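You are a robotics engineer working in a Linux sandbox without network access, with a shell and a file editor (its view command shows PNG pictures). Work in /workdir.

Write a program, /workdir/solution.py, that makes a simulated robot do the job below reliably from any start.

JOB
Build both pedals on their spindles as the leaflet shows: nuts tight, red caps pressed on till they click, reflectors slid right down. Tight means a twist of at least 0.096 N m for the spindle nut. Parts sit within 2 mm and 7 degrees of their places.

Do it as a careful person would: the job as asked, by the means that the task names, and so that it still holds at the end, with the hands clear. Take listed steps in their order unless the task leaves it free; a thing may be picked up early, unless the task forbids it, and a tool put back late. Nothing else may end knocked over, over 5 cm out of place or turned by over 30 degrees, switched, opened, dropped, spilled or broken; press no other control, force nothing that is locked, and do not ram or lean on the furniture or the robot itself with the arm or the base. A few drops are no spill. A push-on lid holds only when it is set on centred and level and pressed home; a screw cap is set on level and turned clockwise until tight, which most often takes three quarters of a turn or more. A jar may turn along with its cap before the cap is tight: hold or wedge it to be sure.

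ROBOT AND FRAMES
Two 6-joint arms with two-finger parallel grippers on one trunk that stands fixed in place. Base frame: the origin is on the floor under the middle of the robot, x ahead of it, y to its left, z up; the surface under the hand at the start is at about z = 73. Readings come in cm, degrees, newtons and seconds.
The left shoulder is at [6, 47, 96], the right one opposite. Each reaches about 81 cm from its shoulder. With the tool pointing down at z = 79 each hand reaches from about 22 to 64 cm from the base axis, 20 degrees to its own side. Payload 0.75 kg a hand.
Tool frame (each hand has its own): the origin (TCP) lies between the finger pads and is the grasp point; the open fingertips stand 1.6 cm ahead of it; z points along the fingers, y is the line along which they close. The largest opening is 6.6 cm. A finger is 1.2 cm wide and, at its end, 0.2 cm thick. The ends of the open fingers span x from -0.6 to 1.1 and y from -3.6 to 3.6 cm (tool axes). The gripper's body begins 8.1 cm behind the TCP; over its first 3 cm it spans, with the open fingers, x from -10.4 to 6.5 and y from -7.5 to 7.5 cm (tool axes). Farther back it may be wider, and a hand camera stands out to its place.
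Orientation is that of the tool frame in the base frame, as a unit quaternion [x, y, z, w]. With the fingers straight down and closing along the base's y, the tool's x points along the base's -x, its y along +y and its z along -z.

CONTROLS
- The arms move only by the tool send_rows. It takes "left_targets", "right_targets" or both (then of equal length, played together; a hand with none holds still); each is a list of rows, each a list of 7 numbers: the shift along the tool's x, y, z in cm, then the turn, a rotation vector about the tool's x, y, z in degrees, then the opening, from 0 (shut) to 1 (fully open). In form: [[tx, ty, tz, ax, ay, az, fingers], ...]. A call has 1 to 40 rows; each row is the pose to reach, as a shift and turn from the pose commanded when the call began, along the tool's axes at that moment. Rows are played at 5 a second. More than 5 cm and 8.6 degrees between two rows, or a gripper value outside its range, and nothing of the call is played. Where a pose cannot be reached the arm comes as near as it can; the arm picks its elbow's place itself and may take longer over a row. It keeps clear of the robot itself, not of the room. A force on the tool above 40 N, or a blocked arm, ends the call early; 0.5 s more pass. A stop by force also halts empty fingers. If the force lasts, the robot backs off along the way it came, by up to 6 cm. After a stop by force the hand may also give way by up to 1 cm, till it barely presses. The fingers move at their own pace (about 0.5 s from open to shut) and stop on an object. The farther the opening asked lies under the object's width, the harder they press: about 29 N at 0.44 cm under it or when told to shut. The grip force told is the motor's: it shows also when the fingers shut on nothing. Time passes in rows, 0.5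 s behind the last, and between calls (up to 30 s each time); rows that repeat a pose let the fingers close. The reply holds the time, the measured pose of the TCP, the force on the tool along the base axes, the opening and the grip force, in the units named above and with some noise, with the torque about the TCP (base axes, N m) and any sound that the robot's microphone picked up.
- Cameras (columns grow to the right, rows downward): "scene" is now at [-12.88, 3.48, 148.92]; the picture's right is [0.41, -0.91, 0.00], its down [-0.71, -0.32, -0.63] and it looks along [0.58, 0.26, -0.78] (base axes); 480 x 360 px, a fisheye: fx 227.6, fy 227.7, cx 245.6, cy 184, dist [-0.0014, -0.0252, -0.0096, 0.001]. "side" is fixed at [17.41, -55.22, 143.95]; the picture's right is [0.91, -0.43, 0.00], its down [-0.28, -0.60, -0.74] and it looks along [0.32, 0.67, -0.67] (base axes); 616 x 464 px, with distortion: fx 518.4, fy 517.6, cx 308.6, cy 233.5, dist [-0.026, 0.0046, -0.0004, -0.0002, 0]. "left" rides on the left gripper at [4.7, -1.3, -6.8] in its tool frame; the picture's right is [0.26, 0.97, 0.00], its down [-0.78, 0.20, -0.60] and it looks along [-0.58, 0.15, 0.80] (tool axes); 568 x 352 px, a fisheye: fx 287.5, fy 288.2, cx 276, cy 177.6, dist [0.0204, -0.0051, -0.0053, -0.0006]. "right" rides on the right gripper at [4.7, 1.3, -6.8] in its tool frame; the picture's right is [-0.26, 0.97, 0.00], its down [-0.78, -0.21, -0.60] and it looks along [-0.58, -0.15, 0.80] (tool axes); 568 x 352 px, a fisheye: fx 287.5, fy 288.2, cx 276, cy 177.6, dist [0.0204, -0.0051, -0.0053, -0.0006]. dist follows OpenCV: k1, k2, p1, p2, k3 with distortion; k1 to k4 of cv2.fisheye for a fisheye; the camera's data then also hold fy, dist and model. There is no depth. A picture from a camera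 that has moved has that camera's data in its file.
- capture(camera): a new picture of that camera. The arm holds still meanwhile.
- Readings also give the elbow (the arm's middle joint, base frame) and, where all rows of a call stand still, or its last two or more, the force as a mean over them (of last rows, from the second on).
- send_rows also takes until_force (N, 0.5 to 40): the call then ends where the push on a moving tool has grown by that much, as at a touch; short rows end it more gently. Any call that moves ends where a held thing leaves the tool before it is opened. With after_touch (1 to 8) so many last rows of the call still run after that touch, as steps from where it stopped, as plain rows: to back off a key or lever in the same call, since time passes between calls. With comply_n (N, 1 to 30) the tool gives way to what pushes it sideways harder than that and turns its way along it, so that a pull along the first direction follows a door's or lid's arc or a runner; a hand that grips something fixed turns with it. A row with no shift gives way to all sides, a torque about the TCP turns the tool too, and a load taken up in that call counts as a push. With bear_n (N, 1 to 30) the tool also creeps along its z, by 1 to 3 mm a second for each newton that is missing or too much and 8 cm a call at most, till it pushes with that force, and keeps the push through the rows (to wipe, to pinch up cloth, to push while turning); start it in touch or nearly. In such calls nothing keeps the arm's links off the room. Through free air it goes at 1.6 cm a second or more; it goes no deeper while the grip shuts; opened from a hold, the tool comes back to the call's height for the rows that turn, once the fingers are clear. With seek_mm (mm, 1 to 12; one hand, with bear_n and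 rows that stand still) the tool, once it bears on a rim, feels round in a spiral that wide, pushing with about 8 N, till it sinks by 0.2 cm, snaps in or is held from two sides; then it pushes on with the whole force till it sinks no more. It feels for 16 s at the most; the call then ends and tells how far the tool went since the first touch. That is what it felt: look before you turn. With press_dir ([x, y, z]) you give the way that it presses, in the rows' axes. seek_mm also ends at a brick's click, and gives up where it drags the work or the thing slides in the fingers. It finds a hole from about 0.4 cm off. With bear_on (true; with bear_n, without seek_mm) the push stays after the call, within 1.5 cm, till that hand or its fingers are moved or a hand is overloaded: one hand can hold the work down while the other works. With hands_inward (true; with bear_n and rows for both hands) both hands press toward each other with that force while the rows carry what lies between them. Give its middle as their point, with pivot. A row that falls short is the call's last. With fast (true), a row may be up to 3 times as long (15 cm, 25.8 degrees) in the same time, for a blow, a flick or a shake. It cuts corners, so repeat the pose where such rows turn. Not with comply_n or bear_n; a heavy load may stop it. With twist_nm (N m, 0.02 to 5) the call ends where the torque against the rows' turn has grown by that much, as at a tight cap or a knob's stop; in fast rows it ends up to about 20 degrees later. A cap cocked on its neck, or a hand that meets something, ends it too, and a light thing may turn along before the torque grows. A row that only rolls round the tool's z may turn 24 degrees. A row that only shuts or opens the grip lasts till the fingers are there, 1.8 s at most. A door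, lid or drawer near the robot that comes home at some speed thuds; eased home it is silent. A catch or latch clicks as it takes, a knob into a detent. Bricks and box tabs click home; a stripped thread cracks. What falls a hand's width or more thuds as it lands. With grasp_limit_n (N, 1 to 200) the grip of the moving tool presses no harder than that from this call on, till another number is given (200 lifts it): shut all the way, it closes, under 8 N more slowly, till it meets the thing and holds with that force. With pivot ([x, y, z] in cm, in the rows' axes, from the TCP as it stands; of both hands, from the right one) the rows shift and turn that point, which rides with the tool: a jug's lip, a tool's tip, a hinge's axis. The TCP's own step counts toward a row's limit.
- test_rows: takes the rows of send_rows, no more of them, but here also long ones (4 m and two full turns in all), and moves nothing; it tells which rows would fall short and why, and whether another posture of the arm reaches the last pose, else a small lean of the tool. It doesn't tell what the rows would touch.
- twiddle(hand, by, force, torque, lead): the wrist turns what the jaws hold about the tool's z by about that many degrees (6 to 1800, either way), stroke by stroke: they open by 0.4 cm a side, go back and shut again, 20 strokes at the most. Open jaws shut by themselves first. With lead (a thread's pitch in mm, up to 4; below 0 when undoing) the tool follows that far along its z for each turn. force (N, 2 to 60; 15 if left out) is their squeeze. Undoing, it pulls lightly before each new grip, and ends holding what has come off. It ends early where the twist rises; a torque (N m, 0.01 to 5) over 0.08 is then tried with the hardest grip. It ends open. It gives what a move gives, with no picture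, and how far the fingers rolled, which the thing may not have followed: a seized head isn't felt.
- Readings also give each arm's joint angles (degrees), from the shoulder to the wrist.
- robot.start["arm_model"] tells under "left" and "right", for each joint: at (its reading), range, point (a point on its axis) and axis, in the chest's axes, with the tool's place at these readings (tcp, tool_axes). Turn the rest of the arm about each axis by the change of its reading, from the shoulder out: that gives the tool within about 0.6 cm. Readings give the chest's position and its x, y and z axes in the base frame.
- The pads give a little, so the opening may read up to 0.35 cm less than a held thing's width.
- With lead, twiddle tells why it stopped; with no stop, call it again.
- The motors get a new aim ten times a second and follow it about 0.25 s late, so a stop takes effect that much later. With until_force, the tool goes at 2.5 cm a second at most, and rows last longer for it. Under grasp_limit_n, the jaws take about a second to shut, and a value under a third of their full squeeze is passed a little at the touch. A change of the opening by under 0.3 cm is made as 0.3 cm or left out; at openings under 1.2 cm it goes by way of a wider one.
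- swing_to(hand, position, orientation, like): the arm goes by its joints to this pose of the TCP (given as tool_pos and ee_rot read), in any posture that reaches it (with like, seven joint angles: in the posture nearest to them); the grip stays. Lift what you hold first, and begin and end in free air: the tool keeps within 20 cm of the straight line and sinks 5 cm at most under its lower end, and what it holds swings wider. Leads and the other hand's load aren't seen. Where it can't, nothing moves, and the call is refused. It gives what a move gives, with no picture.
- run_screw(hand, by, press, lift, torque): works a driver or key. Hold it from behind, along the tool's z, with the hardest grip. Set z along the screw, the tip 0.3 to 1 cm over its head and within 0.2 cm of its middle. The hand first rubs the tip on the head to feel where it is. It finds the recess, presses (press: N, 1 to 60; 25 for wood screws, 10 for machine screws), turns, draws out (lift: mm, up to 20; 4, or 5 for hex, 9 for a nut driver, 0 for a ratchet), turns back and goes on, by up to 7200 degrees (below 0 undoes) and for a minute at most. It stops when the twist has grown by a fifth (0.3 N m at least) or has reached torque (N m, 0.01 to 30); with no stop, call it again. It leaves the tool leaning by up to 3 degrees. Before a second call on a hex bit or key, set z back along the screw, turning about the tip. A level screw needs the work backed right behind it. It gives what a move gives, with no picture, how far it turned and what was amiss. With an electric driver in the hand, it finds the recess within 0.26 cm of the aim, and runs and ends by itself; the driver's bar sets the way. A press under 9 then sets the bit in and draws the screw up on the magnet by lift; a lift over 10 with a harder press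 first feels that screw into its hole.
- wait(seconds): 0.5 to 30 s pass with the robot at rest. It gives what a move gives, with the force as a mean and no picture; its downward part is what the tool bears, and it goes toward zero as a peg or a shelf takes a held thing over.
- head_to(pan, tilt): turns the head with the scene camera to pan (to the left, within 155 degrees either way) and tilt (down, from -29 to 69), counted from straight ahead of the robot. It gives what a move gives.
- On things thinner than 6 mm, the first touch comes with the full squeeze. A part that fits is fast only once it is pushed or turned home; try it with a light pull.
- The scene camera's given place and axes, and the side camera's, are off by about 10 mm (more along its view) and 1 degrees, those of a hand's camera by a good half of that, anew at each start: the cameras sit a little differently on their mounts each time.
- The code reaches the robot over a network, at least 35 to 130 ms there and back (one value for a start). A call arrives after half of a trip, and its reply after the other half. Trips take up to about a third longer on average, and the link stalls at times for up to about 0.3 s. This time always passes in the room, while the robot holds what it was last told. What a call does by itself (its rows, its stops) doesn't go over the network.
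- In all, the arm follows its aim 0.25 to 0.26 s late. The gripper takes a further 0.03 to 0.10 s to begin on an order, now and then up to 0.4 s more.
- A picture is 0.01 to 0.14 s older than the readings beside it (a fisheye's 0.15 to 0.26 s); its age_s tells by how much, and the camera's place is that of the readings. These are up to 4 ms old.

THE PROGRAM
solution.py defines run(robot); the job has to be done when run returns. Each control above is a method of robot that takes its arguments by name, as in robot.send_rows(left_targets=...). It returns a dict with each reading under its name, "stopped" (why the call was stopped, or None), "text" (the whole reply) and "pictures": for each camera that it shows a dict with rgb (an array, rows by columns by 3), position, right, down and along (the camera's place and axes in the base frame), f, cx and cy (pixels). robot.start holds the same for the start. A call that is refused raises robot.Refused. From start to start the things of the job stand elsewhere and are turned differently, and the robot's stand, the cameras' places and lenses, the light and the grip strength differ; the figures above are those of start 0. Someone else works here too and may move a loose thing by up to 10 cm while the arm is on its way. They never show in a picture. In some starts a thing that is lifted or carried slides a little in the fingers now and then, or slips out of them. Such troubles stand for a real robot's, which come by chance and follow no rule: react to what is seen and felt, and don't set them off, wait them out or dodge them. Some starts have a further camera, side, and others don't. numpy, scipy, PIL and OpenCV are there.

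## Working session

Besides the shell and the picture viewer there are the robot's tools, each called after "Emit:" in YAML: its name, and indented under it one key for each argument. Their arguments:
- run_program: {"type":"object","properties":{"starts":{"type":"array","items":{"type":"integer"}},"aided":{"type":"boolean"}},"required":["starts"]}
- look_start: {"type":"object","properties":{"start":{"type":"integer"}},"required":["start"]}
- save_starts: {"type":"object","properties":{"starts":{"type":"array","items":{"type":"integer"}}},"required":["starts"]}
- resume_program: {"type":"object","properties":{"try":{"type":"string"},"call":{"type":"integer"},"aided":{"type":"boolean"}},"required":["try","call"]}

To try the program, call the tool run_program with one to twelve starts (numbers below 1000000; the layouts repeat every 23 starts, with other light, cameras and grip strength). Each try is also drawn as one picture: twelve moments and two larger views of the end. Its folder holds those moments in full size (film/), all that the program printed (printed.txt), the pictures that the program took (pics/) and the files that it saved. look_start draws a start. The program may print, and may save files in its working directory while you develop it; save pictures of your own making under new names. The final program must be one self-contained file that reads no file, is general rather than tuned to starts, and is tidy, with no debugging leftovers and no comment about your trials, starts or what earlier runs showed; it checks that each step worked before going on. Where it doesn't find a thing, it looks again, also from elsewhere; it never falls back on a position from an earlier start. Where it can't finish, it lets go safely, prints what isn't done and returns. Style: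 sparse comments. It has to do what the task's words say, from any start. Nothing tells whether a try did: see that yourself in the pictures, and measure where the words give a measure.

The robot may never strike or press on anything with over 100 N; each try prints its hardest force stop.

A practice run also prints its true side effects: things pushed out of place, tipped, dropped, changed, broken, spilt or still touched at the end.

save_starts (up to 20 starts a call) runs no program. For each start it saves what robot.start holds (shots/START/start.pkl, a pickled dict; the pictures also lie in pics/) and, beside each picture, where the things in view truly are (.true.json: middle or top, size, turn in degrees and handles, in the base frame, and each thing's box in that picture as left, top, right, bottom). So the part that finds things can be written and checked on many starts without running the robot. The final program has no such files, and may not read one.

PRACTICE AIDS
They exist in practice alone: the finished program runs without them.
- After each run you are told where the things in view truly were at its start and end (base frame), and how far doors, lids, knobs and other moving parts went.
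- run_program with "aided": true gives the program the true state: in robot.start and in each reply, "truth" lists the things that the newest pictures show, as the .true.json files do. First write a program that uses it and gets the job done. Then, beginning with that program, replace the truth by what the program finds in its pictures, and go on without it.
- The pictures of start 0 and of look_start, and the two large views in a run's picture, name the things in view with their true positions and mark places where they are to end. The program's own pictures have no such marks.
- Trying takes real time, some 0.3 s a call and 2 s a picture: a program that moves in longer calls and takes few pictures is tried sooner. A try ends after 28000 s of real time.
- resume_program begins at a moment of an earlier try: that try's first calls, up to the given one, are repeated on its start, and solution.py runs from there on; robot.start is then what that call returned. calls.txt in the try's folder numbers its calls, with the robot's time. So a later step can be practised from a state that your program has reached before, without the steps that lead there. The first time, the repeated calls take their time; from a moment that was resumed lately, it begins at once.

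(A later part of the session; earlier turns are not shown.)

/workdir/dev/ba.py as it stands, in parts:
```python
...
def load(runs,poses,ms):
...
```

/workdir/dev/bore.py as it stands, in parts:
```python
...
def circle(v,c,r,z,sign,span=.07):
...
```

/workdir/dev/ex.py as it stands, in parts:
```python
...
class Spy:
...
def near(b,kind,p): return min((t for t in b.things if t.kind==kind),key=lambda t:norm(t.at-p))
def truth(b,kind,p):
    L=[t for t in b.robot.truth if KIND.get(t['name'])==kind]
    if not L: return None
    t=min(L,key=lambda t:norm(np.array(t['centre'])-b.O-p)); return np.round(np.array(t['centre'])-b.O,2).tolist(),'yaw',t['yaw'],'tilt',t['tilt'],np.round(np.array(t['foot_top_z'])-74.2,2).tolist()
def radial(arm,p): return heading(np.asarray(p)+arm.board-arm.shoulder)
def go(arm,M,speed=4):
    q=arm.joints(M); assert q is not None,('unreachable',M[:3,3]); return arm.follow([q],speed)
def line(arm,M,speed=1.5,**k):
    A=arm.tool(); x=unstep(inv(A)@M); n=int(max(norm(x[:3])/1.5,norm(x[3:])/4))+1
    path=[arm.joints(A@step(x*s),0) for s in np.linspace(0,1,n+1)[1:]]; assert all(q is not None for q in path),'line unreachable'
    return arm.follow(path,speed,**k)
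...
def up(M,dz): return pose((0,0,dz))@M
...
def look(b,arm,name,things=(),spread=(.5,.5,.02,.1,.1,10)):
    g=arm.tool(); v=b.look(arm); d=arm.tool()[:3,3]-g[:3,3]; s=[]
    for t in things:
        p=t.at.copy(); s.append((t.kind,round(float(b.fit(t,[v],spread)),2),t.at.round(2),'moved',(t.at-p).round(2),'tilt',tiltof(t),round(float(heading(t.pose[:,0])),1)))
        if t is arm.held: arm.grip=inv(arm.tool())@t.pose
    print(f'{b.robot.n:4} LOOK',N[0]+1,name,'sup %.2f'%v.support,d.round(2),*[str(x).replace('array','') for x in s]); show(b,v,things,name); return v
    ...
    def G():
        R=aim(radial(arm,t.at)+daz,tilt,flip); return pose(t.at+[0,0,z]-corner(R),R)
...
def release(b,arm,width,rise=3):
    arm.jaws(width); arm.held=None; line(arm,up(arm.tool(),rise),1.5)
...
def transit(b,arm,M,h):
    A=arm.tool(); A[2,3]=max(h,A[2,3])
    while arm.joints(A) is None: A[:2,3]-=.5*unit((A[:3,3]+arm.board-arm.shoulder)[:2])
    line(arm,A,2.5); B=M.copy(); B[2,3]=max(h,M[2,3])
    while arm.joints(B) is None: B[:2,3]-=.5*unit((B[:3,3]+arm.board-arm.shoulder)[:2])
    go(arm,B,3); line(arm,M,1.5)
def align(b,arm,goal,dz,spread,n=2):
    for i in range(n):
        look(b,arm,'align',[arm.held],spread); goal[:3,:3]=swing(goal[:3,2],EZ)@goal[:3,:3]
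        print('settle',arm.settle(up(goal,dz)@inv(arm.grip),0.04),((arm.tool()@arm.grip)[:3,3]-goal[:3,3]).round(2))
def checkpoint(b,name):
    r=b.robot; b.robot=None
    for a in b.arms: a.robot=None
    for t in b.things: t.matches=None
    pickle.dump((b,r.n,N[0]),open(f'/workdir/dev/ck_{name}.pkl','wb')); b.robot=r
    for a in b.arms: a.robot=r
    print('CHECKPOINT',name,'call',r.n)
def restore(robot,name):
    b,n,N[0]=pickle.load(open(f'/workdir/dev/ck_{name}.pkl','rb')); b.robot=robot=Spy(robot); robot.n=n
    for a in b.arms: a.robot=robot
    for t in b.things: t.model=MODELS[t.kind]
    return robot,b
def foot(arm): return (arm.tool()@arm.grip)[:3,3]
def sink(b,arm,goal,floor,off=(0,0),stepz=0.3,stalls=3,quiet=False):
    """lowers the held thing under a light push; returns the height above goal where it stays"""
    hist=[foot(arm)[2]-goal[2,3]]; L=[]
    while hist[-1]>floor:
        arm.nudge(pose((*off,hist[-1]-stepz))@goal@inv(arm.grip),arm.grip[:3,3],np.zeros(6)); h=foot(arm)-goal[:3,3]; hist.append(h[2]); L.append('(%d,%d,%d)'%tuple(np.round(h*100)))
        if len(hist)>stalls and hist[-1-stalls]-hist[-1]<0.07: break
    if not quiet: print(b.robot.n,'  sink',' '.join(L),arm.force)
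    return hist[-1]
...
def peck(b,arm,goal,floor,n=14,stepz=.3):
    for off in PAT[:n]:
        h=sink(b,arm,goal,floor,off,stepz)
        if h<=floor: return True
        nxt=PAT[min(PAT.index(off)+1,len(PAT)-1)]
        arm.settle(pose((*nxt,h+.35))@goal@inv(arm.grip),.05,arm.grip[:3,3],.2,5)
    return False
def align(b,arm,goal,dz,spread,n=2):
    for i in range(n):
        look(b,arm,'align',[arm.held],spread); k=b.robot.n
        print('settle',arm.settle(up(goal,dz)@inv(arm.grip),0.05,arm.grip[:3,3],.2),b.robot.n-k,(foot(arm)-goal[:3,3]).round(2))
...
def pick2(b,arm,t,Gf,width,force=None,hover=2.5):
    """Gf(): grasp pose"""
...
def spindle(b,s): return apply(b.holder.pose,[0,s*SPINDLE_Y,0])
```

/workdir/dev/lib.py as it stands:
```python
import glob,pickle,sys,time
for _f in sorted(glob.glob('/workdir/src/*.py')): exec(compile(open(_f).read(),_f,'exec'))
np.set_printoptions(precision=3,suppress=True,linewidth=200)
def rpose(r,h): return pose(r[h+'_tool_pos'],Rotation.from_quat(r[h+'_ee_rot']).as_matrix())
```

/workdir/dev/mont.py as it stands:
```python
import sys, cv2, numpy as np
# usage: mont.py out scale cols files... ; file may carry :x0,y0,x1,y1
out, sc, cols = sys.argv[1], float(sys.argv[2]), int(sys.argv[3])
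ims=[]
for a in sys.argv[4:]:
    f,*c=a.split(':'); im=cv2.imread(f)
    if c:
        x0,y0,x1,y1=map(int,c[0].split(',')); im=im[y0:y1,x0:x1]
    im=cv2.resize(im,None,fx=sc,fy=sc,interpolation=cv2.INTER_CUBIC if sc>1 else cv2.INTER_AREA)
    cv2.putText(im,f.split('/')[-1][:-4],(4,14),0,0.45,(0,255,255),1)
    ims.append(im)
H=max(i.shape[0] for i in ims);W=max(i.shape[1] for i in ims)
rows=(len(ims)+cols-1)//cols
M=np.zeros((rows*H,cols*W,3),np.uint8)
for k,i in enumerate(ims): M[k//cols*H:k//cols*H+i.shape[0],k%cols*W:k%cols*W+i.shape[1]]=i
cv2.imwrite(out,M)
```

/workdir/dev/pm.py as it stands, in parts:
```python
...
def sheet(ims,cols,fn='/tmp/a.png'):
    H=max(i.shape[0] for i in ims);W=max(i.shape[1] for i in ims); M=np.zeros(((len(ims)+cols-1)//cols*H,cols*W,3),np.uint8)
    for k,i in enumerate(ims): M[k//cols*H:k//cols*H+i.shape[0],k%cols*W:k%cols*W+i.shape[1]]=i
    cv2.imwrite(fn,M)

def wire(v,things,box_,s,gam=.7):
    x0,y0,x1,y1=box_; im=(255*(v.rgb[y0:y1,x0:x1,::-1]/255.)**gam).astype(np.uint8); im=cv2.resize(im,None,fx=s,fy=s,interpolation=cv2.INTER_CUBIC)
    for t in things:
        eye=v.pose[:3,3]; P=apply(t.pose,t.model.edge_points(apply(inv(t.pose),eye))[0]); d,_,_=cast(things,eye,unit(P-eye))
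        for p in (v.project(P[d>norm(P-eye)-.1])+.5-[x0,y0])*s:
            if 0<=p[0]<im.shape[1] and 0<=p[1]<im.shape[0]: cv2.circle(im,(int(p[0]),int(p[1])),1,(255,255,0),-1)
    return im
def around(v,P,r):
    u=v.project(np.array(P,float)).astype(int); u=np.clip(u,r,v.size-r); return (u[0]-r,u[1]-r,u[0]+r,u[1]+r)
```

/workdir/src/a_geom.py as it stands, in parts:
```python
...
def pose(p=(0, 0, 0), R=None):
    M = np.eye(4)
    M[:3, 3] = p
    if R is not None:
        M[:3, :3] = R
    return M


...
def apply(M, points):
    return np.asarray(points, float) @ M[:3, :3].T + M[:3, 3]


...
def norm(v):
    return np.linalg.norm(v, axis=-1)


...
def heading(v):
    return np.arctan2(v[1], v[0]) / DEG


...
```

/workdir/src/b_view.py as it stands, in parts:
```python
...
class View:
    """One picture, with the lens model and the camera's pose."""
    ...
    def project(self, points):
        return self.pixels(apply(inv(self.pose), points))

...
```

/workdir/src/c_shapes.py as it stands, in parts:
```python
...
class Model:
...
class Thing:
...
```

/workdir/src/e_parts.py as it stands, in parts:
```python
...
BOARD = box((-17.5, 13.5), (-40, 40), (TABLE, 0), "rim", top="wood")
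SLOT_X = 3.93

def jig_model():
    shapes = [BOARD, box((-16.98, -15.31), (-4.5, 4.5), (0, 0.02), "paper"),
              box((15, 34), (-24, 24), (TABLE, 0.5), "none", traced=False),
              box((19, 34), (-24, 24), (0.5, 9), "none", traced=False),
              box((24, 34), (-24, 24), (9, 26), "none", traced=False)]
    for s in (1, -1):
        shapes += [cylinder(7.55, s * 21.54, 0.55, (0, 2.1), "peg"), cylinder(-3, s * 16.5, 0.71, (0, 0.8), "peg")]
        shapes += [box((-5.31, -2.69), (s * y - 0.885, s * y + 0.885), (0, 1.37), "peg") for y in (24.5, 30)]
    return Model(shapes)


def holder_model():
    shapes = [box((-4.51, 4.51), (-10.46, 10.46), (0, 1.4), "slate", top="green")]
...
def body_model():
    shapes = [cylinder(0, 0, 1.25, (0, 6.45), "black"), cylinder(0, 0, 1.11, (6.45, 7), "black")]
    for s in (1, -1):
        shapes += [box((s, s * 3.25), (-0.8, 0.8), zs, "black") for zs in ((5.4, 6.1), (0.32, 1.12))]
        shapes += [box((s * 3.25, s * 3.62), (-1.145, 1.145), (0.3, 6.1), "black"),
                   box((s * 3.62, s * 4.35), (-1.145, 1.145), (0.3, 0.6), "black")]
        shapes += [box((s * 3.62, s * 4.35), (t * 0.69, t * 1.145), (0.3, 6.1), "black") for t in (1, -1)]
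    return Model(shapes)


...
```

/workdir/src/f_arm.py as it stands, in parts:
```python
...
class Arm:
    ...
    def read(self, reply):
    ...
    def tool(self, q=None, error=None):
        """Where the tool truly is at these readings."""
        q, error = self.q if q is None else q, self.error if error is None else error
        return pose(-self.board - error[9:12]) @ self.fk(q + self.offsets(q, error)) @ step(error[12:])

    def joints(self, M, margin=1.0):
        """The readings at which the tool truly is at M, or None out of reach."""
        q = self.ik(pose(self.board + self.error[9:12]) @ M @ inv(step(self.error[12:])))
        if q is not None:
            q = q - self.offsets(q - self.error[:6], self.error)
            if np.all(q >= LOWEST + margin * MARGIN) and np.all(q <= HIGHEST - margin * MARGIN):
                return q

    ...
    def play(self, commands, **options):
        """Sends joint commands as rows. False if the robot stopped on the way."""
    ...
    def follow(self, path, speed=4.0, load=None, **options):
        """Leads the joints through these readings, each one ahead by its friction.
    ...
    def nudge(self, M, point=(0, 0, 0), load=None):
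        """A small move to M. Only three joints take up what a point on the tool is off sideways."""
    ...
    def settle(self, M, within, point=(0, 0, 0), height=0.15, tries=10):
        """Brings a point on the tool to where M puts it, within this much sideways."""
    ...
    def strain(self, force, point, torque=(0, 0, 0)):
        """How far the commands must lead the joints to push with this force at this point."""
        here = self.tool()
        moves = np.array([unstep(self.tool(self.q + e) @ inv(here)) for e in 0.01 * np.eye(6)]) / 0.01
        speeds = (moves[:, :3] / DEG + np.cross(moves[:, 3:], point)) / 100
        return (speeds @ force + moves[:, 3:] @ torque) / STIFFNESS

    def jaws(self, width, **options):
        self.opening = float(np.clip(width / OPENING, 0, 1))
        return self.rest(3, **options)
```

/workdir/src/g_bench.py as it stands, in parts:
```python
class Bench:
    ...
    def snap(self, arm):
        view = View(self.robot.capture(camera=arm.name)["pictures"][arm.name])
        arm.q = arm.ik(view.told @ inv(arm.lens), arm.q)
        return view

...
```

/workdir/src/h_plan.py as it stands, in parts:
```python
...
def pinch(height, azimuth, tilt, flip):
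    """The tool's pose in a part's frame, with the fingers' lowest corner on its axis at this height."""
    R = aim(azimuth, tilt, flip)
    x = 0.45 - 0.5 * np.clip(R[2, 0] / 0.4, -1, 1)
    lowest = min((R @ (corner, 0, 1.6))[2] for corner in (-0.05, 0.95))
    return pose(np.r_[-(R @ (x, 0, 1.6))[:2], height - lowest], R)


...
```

```bash
cd /workdir
cat > solution.py <<'E'
import sys; sys.path.insert(0,'/workdir/dev')
from ex import *
def run(robot):
    robot,b=restore(robot,'m_nut'); arm=b.arms[1]; old=b.holder.pose.copy(); b.holder.pose=pose((-12.55,.55,0),rz(2.2)); S=spindle(b,-1)
    body=near(b,'body',S); body.pose=pose(S+[0,0,SEAT],rz(124))
    for k,z in (('bearing',9.2),('nut',9.8)): near(b,k,S+[0,0,z]).pose=pose(S+[0,0,z])
    def see(tag,kind,p):
        b.snap(arm); T=truth(b,kind,p); print(robot.n,tag,arm.tool()[:3,3].round(2),arm.width,np.round(arm.reply.get('right_mean force',arm.force),1),arm.reply['right_moment'][2],T,truth(b,'body',S)[:3]); return T[5][0]
    arm.opening=4/OPENING; G=pose(S+[0,0,8.3+1.6],aim(124+180,0,True)); go(arm,up(G,5)); look(b,arm,'over',[b.holder],(.3,.3,.01,.05,.05,2)); S=spindle(b,-1); G=pose(S+[0,0,8.3+1.6],aim(124+180,0,True))
    line(arm,G,1); arm.settle(G,.08,tries=4); arm.jaws(0); see('hub','body',S)
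    for a in (-8,-16,-24,-32): go(arm,pose(G[:3,3],rz(a)@G[:3,:3]),2); see('spin','body',S)
    arm.jaws(4); line(arm,up(arm.tool(),4),1.5); body.pose=pose(S+[0,0,SEAT],rz(92)); look(b,arm,'spun',[body],(.1,.1,.02,.1,.1,5))
    t=near(b,'cap',(-17,-23,0)); az=radial(arm,t.at)+25
    pick2(b,arm,t,lambda:pose(t.at)@pinch(1.0,az,0,True),4.2,force=15)
    line(arm,up(arm.tool(),3),1.5); look(b,arm,'lifted',[t],(.1,.1,.05,1,1,2)); print(truth(b,'cap',t.at),arm.grip[:3,3])
    R=aim(radial(arm,S)+25,0,True); goal=pose(S+[0,0,9.05],R@arm.grip[:3,:3]); P=arm.grip[:3,3]
    transit(b,arm,up(goal,2.5)@inv(arm.grip),17); align(b,arm,goal,2.2,(.05,.05,.02,1,1,2)); see('hover','cap',t.at)
    b.goal=goal; checkpoint(b,'m_hoverc')
    sink(b,arm,goal,0.05,stepz=.25); see('sunk','cap',t.at); arm.jaws(3.8); arm.held=None; line(arm,up(arm.tool(),2.5),1); arm.jaws(.8); see('free','cap',t.at)
    P=np.array([.45,0,1.6])
    def at(z): return pose(np.r_[S[:2],z]-R@P,R)
    def Z(): return apply(arm.tool(),P)[2]
    arm.settle(at(t.at[2]+2.5),.05,P,.15,10)
    for i in range(2): arm.nudge(at(Z()-.25),P,np.zeros(6))
    for F in (4,8,12,16,20,24,27):
        arm.follow([arm.q+np.array([0,.1,0,0,0,0])],.3,load=arm.strain(np.array([0,0,-F]),apply(arm.tool(),P))); arm.play([arm.command]*3); z=see(f'push{F}','cap',t.at)
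    arm.settle(at(Z()+1.5),.2,P,.15,3); arm.jaws(4); look(b,arm,'capped'); see('end','cap',t.at); t.pose[2,3]=z; checkpoint(b,'m_cap')
E
```

```text
(no output)
```

Emit:
resume_program:
  try: "035_start0"
  call: 443
  aided: true

```text
start 0: the program ran to its end; ended at 722 s after 110 calls; force stops 0; side effects: none; picture: runs/036_start0/film.png
truly, at the start (base frame, cm): pedal body middle [65.6, 16.8, 77.7], turned 28.0 degrees; pedal bearing middle [55.5, 16.0, 75.3], turned -90.0 degrees; amber reflector middle [54.5, 24.0, 77.0], turned -90.0 degrees; amber reflector middle [54.5, 29.5, 77.0], turned -90.0 degrees; pedal body middle [64.7, -15.7, 77.7], turned 19.0 degrees; pedal bearing middle [55.5, -17.0, 75.3], turned -90.0 degrees; amber reflector middle [54.5, -25.0, 77.0], turned -90.0 degrees; amber reflector middle [54.5, -30.5, 77.0], turned -90.0 degrees; spindle nut middle [42.9, 14.9, 74.6], turned 28.0 degrees; dust cap middle [36.8, 20.6, 74.1], turned -153.0 degrees; spindle nut middle [47.0, -17.0, 74.6], turned -90.0 degrees; dust cap middle [41.9, -23.9, 75.3], turned -177.0 degrees; blue nipple driver middle [36.2, 49.0, 79.6], turned -90.0 degrees; rim plug middle [25.3, 47.6, 75.2], turned -90.0 degrees; driver holder middle [36.0, 49.0, 75.3], turned -90.0 degrees; rim plug middle [21.7, 47.6, 75.2], turned -90.0 degrees
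truly, at the end (base frame, cm): pedal body middle [65.0, 16.8, 77.7], turned 28.0 degrees; pedal bearing middle [54.9, 16.0, 75.3], turned -90.0 degrees; amber reflector middle [53.9, 24.1, 77.0], turned -90.0 degrees; amber reflector middle [53.9, 29.6, 77.0], turned -90.0 degrees; pedal body middle [45.8, -6.1, 80.3], turned 107.0 degrees; pedal bearing middle [45.8, -6.1, 83.7], turned -135.0 degrees; amber reflector middle [53.9, -24.9, 77.0], turned -90.0 degrees; amber reflector middle [53.9, -30.4, 77.0], turned -90.0 degrees; spindle nut middle [42.3, 15.0, 74.6], turned 28.0 degrees; dust cap middle [36.8, 20.6, 74.1], turned -153.0 degrees; spindle nut middle [45.8, -6.2, 84.4], turned 99.0 degrees; dust cap middle [45.8, -6.1, 84.3], turned -165.0 degrees; pedal holder middle [45.5, 0.0, 79.6], turned -87.0 degrees; pedal parts board middle [55.9, -0.4, 74.7], turned -90.0 degrees; blue nipple driver middle [36.2, 49.0, 79.6], turned -90.0 degrees; driver holder middle [36.0, 49.0, 75.3], turned -90.0 degrees
  3.47]), 'moved', ([-0.  ,  0.01,  0.01]), 'tilt', ([-1.1, -0.4]), -177.1)
([-16.4, -23.2, 4.6], 'yaw', -177.0, 'tilt', 1, [3.5, 5.7]) [0.465 0.012 2.695]
 486 LOOK 38 align sup 0.76 [-0.05 -0.05 -0.07] ('cap', 0.81, ([-12.43,  -5.71,  11.08]), 'moved', ([0.01, 0.  , 0.  ]), 'tilt', ([-0.8,  0.3]), -163.9)
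settle True 4 [0.02 0.04 2.07]
 492 LOOK 39 align sup 0.75 [-0.02  0.01  0.28] ('cap', 0.92, ([-12.28,  -5.63,  11.4 ]), 'moved', ([0., 0., 0.]), 'tilt', ([-0.6, -0.2]), -164.0)
settle True 9 [0.   0.01 2.15]
502 hover [-12.39  -6.23  13.86] 2.56 [8.8 7.9 0.9] 0.0 ([-12.0, -5.8, 12.3], 'yaw', -165.0, 'tilt', 2, [11.1, 13.5]) ([-12.1, -5.6, 6.1], 'yaw', 107.0)
CHECKPOINT m_hoverc call 502
512   sink (-1,16,176) (-4,10,154) (-2,10,150) (-3,0,120) (4,4,81) (-1,3,60) (-1,4,52) (0,4,52) (0,4,52) (1,5,51) [-5.1 -4.9  2.8]
513 sunk [-12.38  -6.17  12.25] 2.56 [-5.1 -4.9  2.8] -0.04 ([-12.0, -5.8, 10.7], 'yaw', -164.0, 'tilt', 1, [9.5, 11.9]) ([-12.1, -5.6, 6.1], 'yaw', 107.0)
517 free [-12.47  -6.21  14.31] 1.78 [3.6 3.6 0.2] 0.02 ([-12.1, -5.6, 10.3], 'yaw', -165.0, 'tilt', 0, [9.1, 11.4]) ([-12.1, -5.6, 6.1], 'yaw', 107.0)
530 push4 [-12.6   -6.31  14.25] 0.76 [-1.6 -1.6  1.4] 0.01 ([-12.1, -5.6, 10.3], 'yaw', -165.0, 'tilt', 0, [9.1, 11.4]) ([-12.1, -5.6, 6.1], 'yaw', 107.0)
533 push8 [-12.8   -6.54  13.06] 0.76 [1.5 1.4 2.5] 0.01 ([-12.1, -5.6, 10.3], 'yaw', -165.0, 'tilt', 0, [9.1, 11.4]) ([-12.1, -5.6, 6.1], 'yaw', 107.0)
   # 534 send_rows ['heard: snap']
536 push12 [-12.77  -6.55  12.83] 0.76 [-1.  -0.6 15.1] -0.01 ([-12.1, -5.6, 10.1], 'yaw', -165.0, 'tilt', 1, [9.0, 11.3]) ([-12.1, -5.6, 6.1], 'yaw', 107.0)
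539 push16 [-12.78  -6.55  12.82] 0.76 [ 4.5  5.  22.4] -0.02 ([-12.1, -5.6, 10.1], 'yaw', -165.0, 'tilt', 0, [9.0, 11.2]) ([-12.1, -5.6, 6.1], 'yaw', 107.0)
542 push20 [-12.79  -6.59  12.82] 0.76 [-1.2 -0.8 22.8] 0.0 ([-12.1, -5.6, 10.1], 'yaw', -165.0, 'tilt', 0, [9.0, 11.3]) ([-12.1, -5.6, 6.1], 'yaw', 107.0)
545 push24 [-12.77  -6.6   12.8 ] 0.76 [ 1.5  2.1 27.7] -0.02 ([-12.1, -5.6, 10.1], 'yaw', -165.0, 'tilt', 0, [9.0, 11.3]) ([-12.1, -5.6, 6.1], 'yaw', 107.0)
548 push27 [-12.79  -6.6   12.77] 0.76 [ 7.4  7.9 34.4] -0.03 ([-12.1, -5.7, 10.1], 'yaw', -165.0, 'tilt', 0, [9.0, 11.3]) ([-12.1, -5.6, 6.1], 'yaw', 107.0)
 552 LOOK 40 capped sup 0.80 [ 0.05 -0.07 -0.  ]
553 end [-12.42  -6.02  14.17] 3.96 [-0.5 -0.8 -0.3] 0.02 ([-12.1, -5.6, 10.1], 'yaw', -165.0, 'tilt', 0, [9.0, 11.3]) ([-12.1, -5.6, 6.1], 'yaw', 107.0)
CHECKPOINT m_cap call 553
```

```bash
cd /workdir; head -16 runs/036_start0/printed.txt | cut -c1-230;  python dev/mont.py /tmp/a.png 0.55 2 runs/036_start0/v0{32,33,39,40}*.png
```

```text
 446 LOOK 32 over sup 0.87 [-0.01  0.1   0.16] ('holder', 0.82, ([-12.54,   0.51,  -0.  ]), 'moved', ([ 0.01, -0.04, -0.  ]), 'tilt', ([-0., -0.]), 2.4)
451 hub [-12.33  -5.8   10.01] 2.38 [0.4 0.3 0.4] 0.02 ([-12.1, -5.6, 6.1], 'yaw', 124.0, 'tilt', 0, [2.6, 9.6]) ([-12.1, -5.6, 6.1], 'yaw', 124.0)
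453 spin [-12.26  -5.88   9.99] 2.38 [-7.  -8.4  6.8] 0.3 ([-12.1, -5.6, 6.1], 'yaw', 123.0, 'tilt', 0, [2.6, 9.6]) ([-12.1, -5.6, 6.1], 'yaw', 123.0)
455 spin [-12.26  -5.99   9.98] 2.32 [ -8.7 -12.9   6.4] 0.37 ([-12.1, -5.6, 6.1], 'yaw', 122.0, 'tilt', 0, [2.6, 9.6]) ([-12.1, -5.6, 6.1], 'yaw', 122.0)
457 spin [-12.3   -6.02   9.99] 2.32 [-3.9 -7.   3. ] 0.36 ([-12.1, -5.6, 6.1], 'yaw', 115.0, 'tilt', 0, [2.6, 9.6]) ([-12.1, -5.6, 6.1], 'yaw', 115.0)
459 spin [-12.32  -6.02   9.98] 2.32 [-1.7 -5.3  3.9] 0.42 ([-12.1, -5.6, 6.1], 'yaw', 107.0, 'tilt', 0, [2.6, 9.6]) ([-12.1, -5.6, 6.1], 'yaw', 107.0)
 463 LOOK 33 spun sup 0.84 [ 0.01 -0.03  0.26] ('body', 0.16, ([-12.25,  -5.64,   2.6 ]), 'moved', ([ 0.03,  0.05, -0.  ]), 'tilt', ([ 0., -0.]), 85.8)
 468 LOOK 34 pre sup 0.98 [ 0.01 -0.06 -0.02] ('cap', 1.0, ([-16.63, -23.28,  -0.01]), 'moved', ([-0.03,  0.12, -0.01]), 'tilt', ([0., 0.]), -177.0)
 471 LOOK 35 pre2 sup 0.95 [-0.01 -0.   -0.02] ('cap', 0.86, ([-16.64, -23.27,  -0.02]), 'moved', ([-0.01,  0.01, -0.01]), 'tilt', ([0., 0.]), -177.0)
settle True
 475 at         [-16.94 -23.64   2.67] w 4.02 0.0 F [-2.1 -2.1 -1.6] held None
 476 shut       [-16.91 -23.63   2.7 ] w 2.56 13.5 F [ 0.9  0.3 -0.6] held None
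 478 LOOK 36 shut sup 0.78 [ 0.02 -0.03  0.01] ('cap', 0.95, ([-16.64, -23.25,   0.01]), 'moved', ([-0.02,  0.03,  0.01]), 'tilt', ([-0.4, -0.1]), -177.1)
 481 LOOK 37 lifted sup 0.91 [ 0.05 -0.05  0.01] ('cap', 0.97, ([-16.51, -23.09,   3.47]), 'moved', ([-0.  ,  0.01,  0.01]), 'tilt', ([-1.1, -0.4]), -177.1)
([-16.4, -23.2, 4.6], 'yaw', -177.0, 'tilt', 1, [3.5, 5.7]) [0.465 0.012 2.695]
 486 LOOK 38 align sup 0.76 [-0.05 -0.05 -0.07] ('cap', 0.81, ([-12.43,  -5.71,  11.08]), 'moved', ([0.01, 0.  , 0.  ]), 'tilt', ([-0.8,  0.3]), -163.9)
```

View /tmp/a.png

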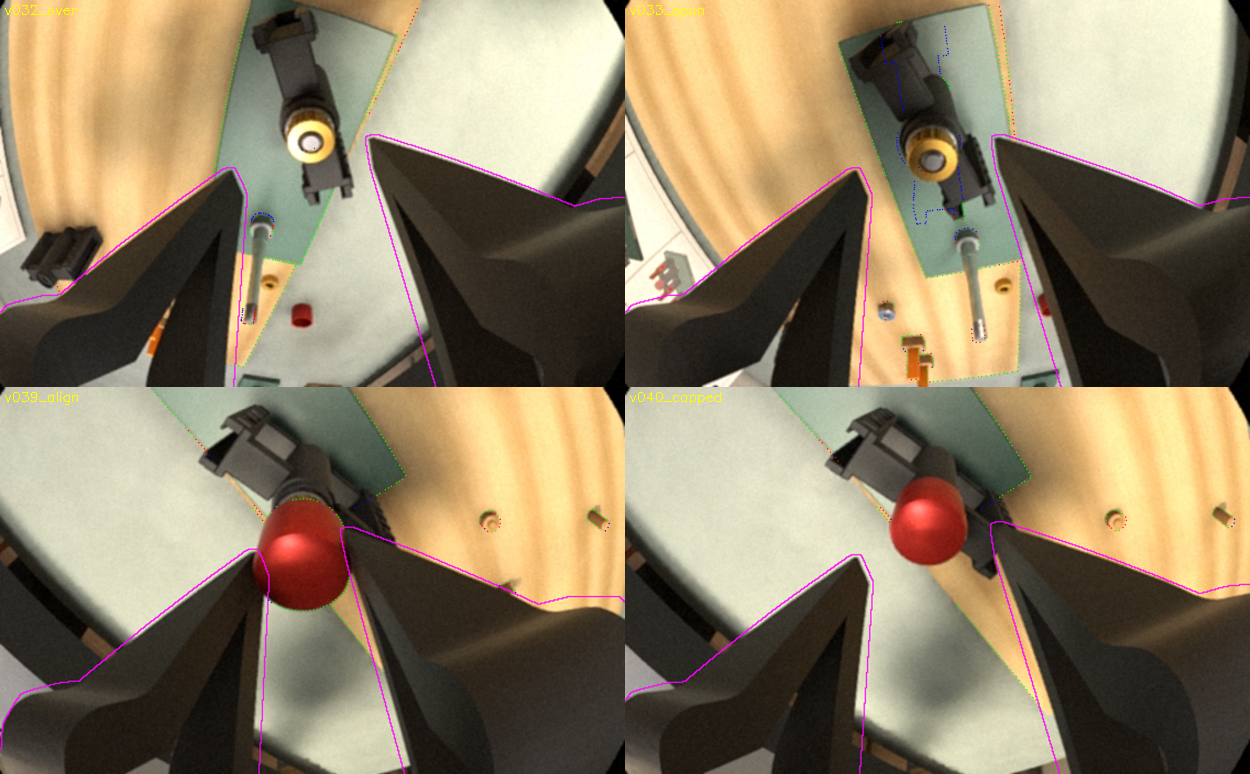

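```bash
cd /workdir; cat > solution.py <<'E'
import sys; sys.path.insert(0,'/workdir/dev')
from ex import *
def run(robot):
    robot,b=restore(robot,'m_cap'); arm=b.arms[1]; S=spindle(b,-1); body=near(b,'body',S); body.pose=pose(S+[0,0,SEAT],rz(107)); arm.jaws(6.6)
    line(arm,up(arm.tool(),3),1.5); look(b,arm,'up',[b.holder],(.3,.3,.01,.05,.05,2))
    C=apply(body.pose,(-3.95,0,6.1))
    for az,tl,back,lat in ((17,30,0,0),(17,15,0,0),(17,0,0,0),(107,35,0,0),(107,10,0,0),(62,32,0,0),(107,40,2,0)):
        R=aim(az,tl,True); cam=R@arm.mount[:3,3]; d=R@arm.mount[:3,2]; M=pose(C-d*(12.5)-cam,R); M=pose(-d*max(0,13.6-M[2,3])/-d[2])@M
        if arm.joints(M) is None: print('no',az,tl); continue
        go(arm,M,2); look(b,arm,'ch',[body],(.2,.2,.02,.1,.1,3)); print(truth(b,'body',S))
E
```

```text
(no output)
```

Emit:
resume_program:
  try: "036_start0"
  call: 553
  aided: true

```text
start 0: the program ran to its end; ended at 787 s after 29 calls; force stops 0; side effects: none; picture: runs/037_start0/film.png
truly, at the start (base frame, cm): pedal body middle [65.6, 16.8, 77.7], turned 28.0 degrees; pedal bearing middle [55.5, 16.0, 75.3], turned -90.0 degrees; amber reflector middle [54.5, 24.0, 77.0], turned -90.0 degrees; amber reflector middle [54.5, 29.5, 77.0], turned -90.0 degrees; pedal body middle [64.7, -15.7, 77.7], turned 19.0 degrees; pedal bearing middle [55.5, -17.0, 75.3], turned -90.0 degrees; amber reflector middle [54.5, -25.0, 77.0], turned -90.0 degrees; amber reflector middle [54.5, -30.5, 77.0], turned -90.0 degrees; spindle nut middle [42.9, 14.9, 74.6], turned 28.0 degrees; dust cap middle [36.8, 20.6, 74.1], turned -153.0 degrees; spindle nut middle [47.0, -17.0, 74.6], turned -90.0 degrees; dust cap middle [41.9, -23.9, 75.3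], turned -177.0 degrees; blue nipple driver middle [36.2, 49.0, 79.6], turned -90.0 degrees; rim plug middle [25.3, 47.6, 75.2], turned -90.0 degrees; driver holder middle [36.0, 49.0, 75.3], turned -90.0 degrees; rim plug middle [21.7, 47.6, 75.2], turned -90.0 degrees
truly, at the end (base frame, cm): pedal body middle [65.0, 16.8, 77.7], turned 28.0 degrees; pedal bearing middle [54.9, 16.0, 75.3], turned -90.0 degrees; amber reflector middle [53.9, 24.1, 77.0], turned -90.0 degrees; amber reflector middle [53.9, 29.6, 77.0], turned -90.0 degrees; pedal body middle [45.8, -6.1, 80.3], turned 107.0 degrees; pedal bearing middle [45.8, -6.1, 83.7], turned -135.0 degrees; amber reflector middle [53.9, -24.9, 77.0], turned -90.0 degrees; amber reflector middle [53.9, -30.4, 77.0], turned -90.0 degrees; spindle nut middle [42.3, 15.0, 74.6], turned 28.0 degrees; dust cap middle [36.8, 20.6, 74.1], turned -153.0 degrees; spindle nut middle [45.8, -6.2, 84.4], turned 99.0 degrees; dust cap middle [45.8, -6.1, 84.3], turned -165.0 degrees; pedal holder middle [45.5, 0.0, 79.6], turned -87.0 degrees; pedal parts board middle [55.9, -0.4, 74.7], turned -90.0 degrees; blue nipple driver middle [36.2, 49.0, 79.6], turned -90.0 degrees; driver holder middle [36.0, 49.0, 75.3], turned -90.0 degrees
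 557 LOOK 41 up sup 0.86 [ 0.05 -0.07  0.02] ('holder', 0.68, ([-12.52,   0.51,  -0.  ]), 'moved', ([ 0.02, -0.  , -0.  ]), 'tilt', ([-0., -0.]), 2.6)
 562 LOOK 42 ch sup 0.70 [0.12 0.   0.09] ('body', 0.9, ([-12.2 ,  -5.59,   2.6 ]), 'moved', ([ 0.08,  0.1 , -0.  ]), 'tilt', ([-0., -0.]), 105.9)
([-12.1, -5.6, 6.1], 'yaw', 107.0, 'tilt', 0, [2.6, 9.6])
 565 LOOK 43 ch sup 0.75 [-0.02 -0.16  0.02] ('body', 0.68, ([-12.23,  -5.59,   2.6 ]), 'moved', ([-0.03, -0.  , -0.  ]), 'tilt', ([-0., -0.]), 107.4)
([-12.1, -5.6, 6.1], 'yaw', 107.0, 'tilt', 0, [2.6, 9.6])
 568 LOOK 44 ch sup 0.67 [ 0.06 -0.07  0.1 ] ('body', 0.85, ([-12.19,  -5.61,   2.59]), 'moved', ([ 0.04, -0.02, -0.01]), 'tilt', ([-0.1, -0. ]), 107.6)
([-12.1, -5.6, 6.1], 'yaw', 107.0, 'tilt', 0, [2.6, 9.6])
 573 LOOK 45 ch sup 0.68 [ 0.14 -0.1  -0.09] ('body', 0.61, ([-12.17,  -5.61,   2.59]), 'moved', ([0.02, 0.  , 0.  ]), 'tilt', ([-0.1, -0. ]), 106.7)
([-12.1, -5.6, 6.1], 'yaw', 107.0, 'tilt', 0, [2.6, 9.6])
 576 LOOK 46 ch sup 0.86 [-0.13 -0.07 -0.3 ] ('body', 0.66, ([-12.24,  -5.58,   2.6 ]), 'moved', ([-0.07,  0.03,  0.01]), 'tilt', ([-0.2, -0. ]), 107.8)
([-12.1, -5.6, 6.1], 'yaw', 107.0, 'tilt', 0, [2.6, 9.6])
 579 LOOK 47 ch sup 0.77 [ 0.13 -0.03  0.02] ('body', 0.67, ([-12.22,  -5.61,   2.59]), 'moved', ([ 0.01, -0.04, -0.01]), 'tilt', ([-0.2, -0. ]), 106.9)
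([-12.1, -5.6, 6.1], 'yaw', 107.0, 'tilt', 0, [2.6, 9.6])
 582 LOOK 48 ch sup 0.60 [ 0.06 -0.19 -0.01] ('body', 0.59, ([-12.18,  -5.61,   2.59]), 'moved', ([0.04, 0.  , 0.  ]), 'tilt', ([-0.2, -0. ]), 106.5)
([-12.1, -5.6, 6.1], 'yaw', 107.0, 'tilt', 0, [2.6, 9.6])
```

```bash
cd /workdir && cat > dev/wv.py <<'E'
# wv.py scale gamma radius cols kindOfCentre(local x,y,z) files.pkl... : wire overlay around a point of a thing
from ex import *
def loadv(f):
    rgb,M,hid,th=pickle.load(open(f,'rb')); st=pickle.load(open('/workdir/shots/0/start.pkl','rb'))['pictures']['right']; v=View(dict(st,rgb=rgb)); v.pose=M; v.hidden=hid
    return v,[Thing(k,MODELS[k],P) for k,P in th]
if __name__=='__main__':
    s,gam,r,cols=float(sys.argv[1]),float(sys.argv[2]),int(sys.argv[3]),int(sys.argv[4]); kind,p,on=sys.argv[5].split(':'); p=np.array(eval(p)); ims=[]
    for f in sys.argv[6:]:
        v,th=loadv(f); t=min((t for t in th if t.kind==kind),key=lambda t:norm(t.at-v.pose[:3,3])); bx=around(v,apply(t.pose,p),r)
        if on in '02': ims.append(wire(v,[],bx,s,gam))
        if on in '12': ims.append(wire(v,[x for x in th if x.kind!='jig'],bx,s,gam))
    sheet(ims,cols)
E
cd dev && python wv.py 3.5 .5 60 3 body:-3.6,0,6.1:0 ../runs/037_start0/v04{2,3,4,5,6,8}.pkl
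```

```text
(no output)
```

View /tmp/a.png

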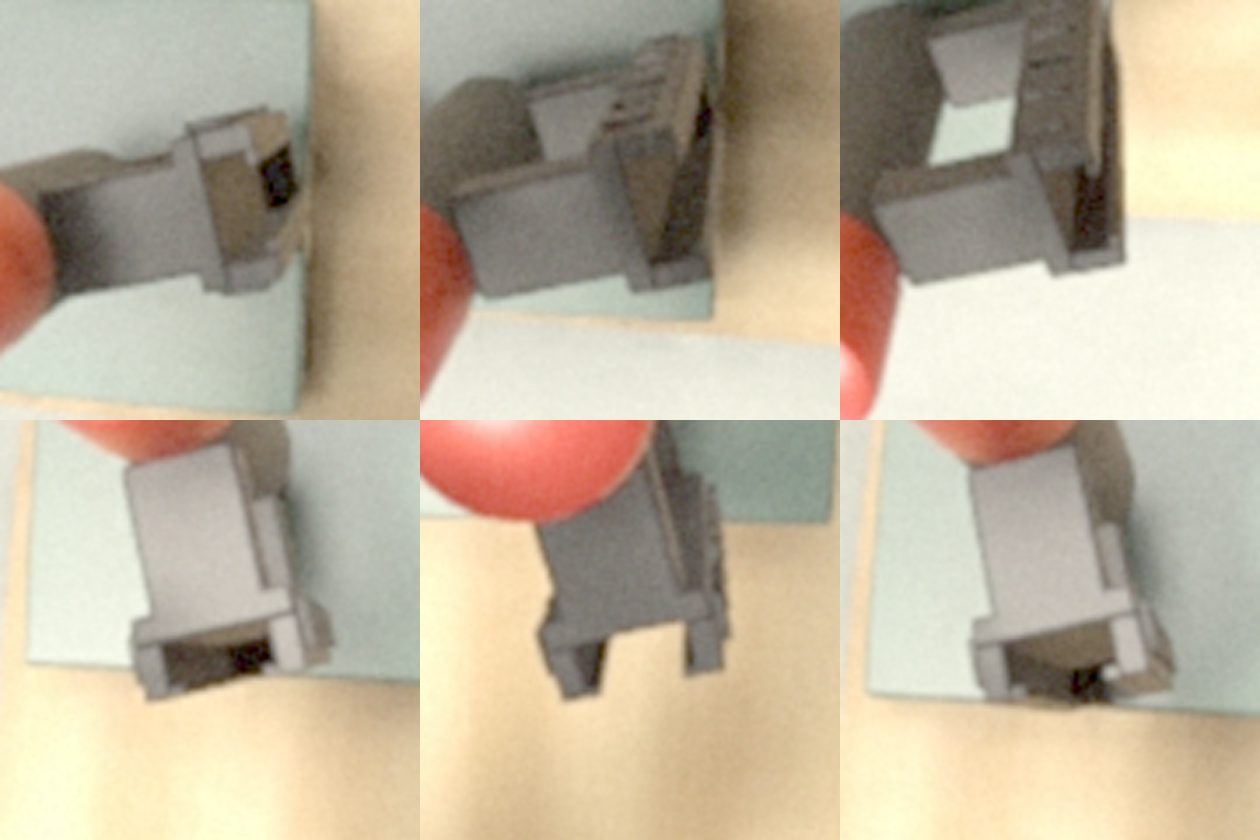

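```bash
cd /workdir/dev && cat > t7.py <<'E'
from wv import *
ims=[]
for n in (42,43,45,46,48,47):
    v,th=loadv(f'../runs/037_start0/v0{n}.pkl'); t=min((t for t in th if t.kind=='body'),key=lambda t:norm(t.at-v.pose[:3,3]))
    s=120; X,Y=np.meshgrid(np.arange(1.4,4.8,1/s),np.arange(-1.7,1.7,1/s)); uv=v.project(apply(t.pose,np.stack([-X,Y,0*X+6.1],-1))).astype(np.float32)
    im=cv2.remap(v.rgb,uv,None,cv2.INTER_CUBIC); im=np.clip(255*(np.maximum(im,0)/150)**.8,0,255).astype(np.uint8)[...,::-1].copy()
    for x in np.arange(1.5,4.8,.5):
        cv2.putText(im,'%.1f'%x,(int((x-1.4)*s)-10,12),0,.4,(255,0,0),1)
        for y in np.arange(-1.5,1.6,.5): cv2.circle(im,(int((x-1.4)*s),int((y+1.7)*s)),2,(0,0,255),-1)
    ims.append(im)
sheet(ims,3)
E
python t7.py
```

```text
(no output)
```

View /tmp/a.png

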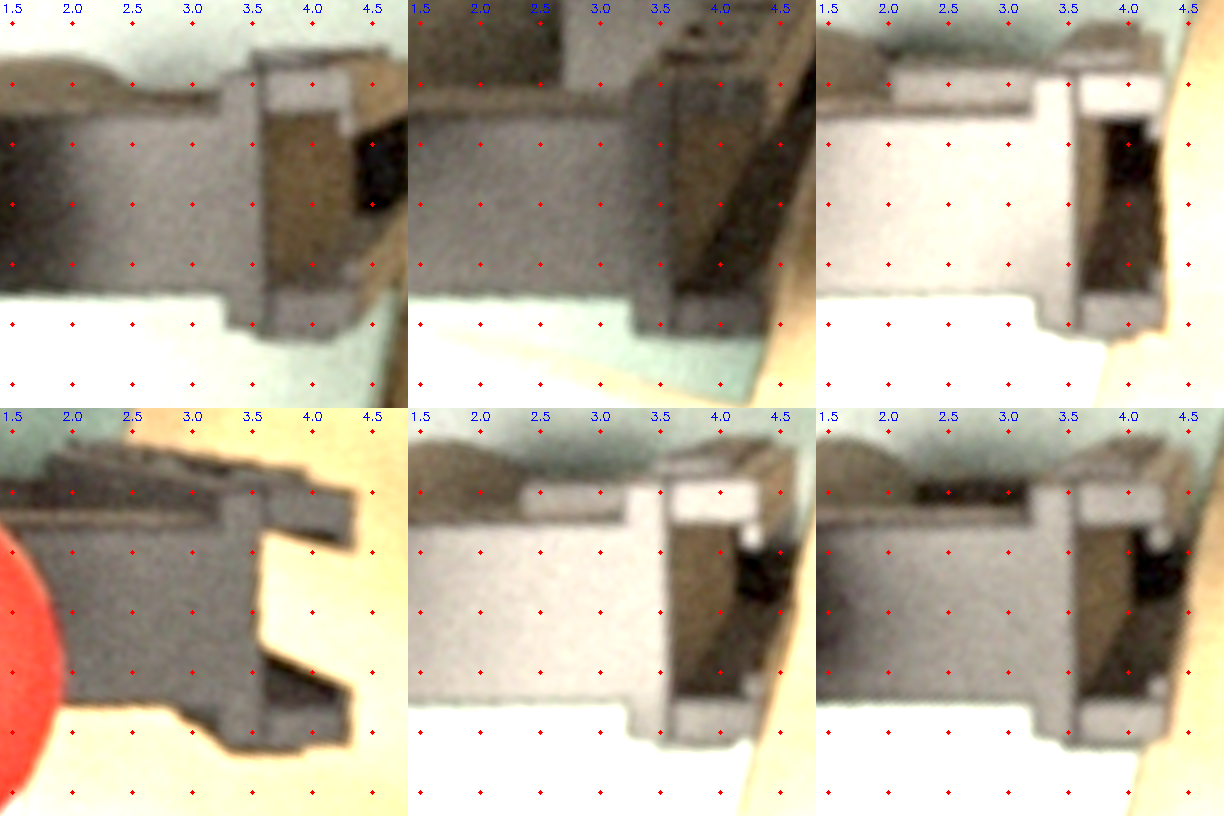

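```bash
cd /workdir && python - <<'E'
s=open('src/e_parts.py').read()
a=s.index('        shapes += [box((s, s * 3.25)'); b=s.index('    return Model(shapes)\n\n\nMODELS')
s=s[:a]+'''        shapes += [box((s, s * 3.23), (-0.75, 0.75), zs, "black") for zs in ((5.4, 6.1), (0.32, 1.1))]
        shapes += [box((s * 3.23, s * 3.6), (-1.1, 1.1), (0.3, 6.1), "black"),
                   box((s * 3.6, s * 4.34), (-1.1, 1.1), (0.3, 0.6), "black")]
        for t in (1, -1):
            shapes += [box((s * 3.6, s * 4.34), (t * 0.75, t * 1.1), (0.3, 6.1), "black"),
                       box((s * 4.2, s * 4.34), (t * 0.55, t * 0.75), (0.3, 6.1), "black"),
                       box((s * 3.5, s * 4.1), (t * 1.1, t * 1.24), (0.6, 5.8), "none", traced=False)]
'''+s[b:]
s=s.replace('SLOT_X = 3.93','SLOT_X = 3.9')
open('src/e_parts.py','w').write(s)
E
cat > solution.py <<'E'
import sys; sys.path.insert(0,'/workdir/dev')
from ex import *
def run(robot):
    robot,b=restore(robot,'m_cap'); arm=b.arms[1]; S=spindle(b,-1); body=near(b,'body',S); body.pose=pose((-12.2,-5.6,2.6),rz(107)); arm.jaws(6.6)
    line(arm,up(arm.tool(),3),1.5); t=near(b,'reflector',(-4,-24.5,0)); t2=near(b,'reflector',(-4,-30,0))
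    for az,tl,tt in ((60,5,t),(110,5,t),(-70,0,t),(-110,0,t)):
        R=aim(az,tl,True); M=pose(tt.at+[0,0,8.5],R)
        if arm.joints(M) is None: print('no',az); continue
        go(arm,up(M,5)); go(arm,M,2); look(b,arm,'refl',[tt]); go(arm,up(M,5))
    pick2(b,arm,t,lambda:pose(t.at)@pinch(4.2,0,0,True),2.4)
    line(arm,up(arm.tool(),3),1); look(b,arm,'lifted',[t],(.1,.1,.05,1,1,2)); print(truth(b,'reflector',t.at),arm.grip[:3,3])
    def goal_(): return pose(apply(body.pose,(-SLOT_X,0,6.1)),rz(heading(body.pose[:,0])+180))
    goal=goal_(); print(heading((goal@inv(arm.grip))[:3,0]))
    transit(b,arm,up(goal,1.2)@inv(arm.grip),18)
    for i in range(2):
        look(b,arm,'align',[body],(.1,.1,.02,.1,.1,1)); b.fit(t,[body.matches[0].view],(.1,.1,.03,1,1,1)); arm.grip=inv(arm.tool())@t.pose; goal=goal_()
        print(arm.settle(up(goal,.35)@inv(arm.grip),.04,arm.grip[:3,3],.15),(foot(arm)-goal[:3,3]).round(2))
    look(b,arm,'align',[body,t],(.05,.05,.02,.5,.5,1)); print(truth(b,'reflector',t.at),truth(b,'body',S)); b.goal=goal=goal_(); checkpoint(b,'m_hoverr')
    print(peck(b,arm,goal,-1,14,.25)); look(b,arm,'in'); print(truth(b,'reflector',t.at))
    sink(b,arm,goal,-3.8,stepz=.4); look(b,arm,'in'); print(truth(b,'reflector',t.at))
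    release(b,arm,2.4,2); look(b,arm,'free'); print(truth(b,'reflector',t.at)); checkpoint(b,'m_refl')
E
```

```text
(no output)
```

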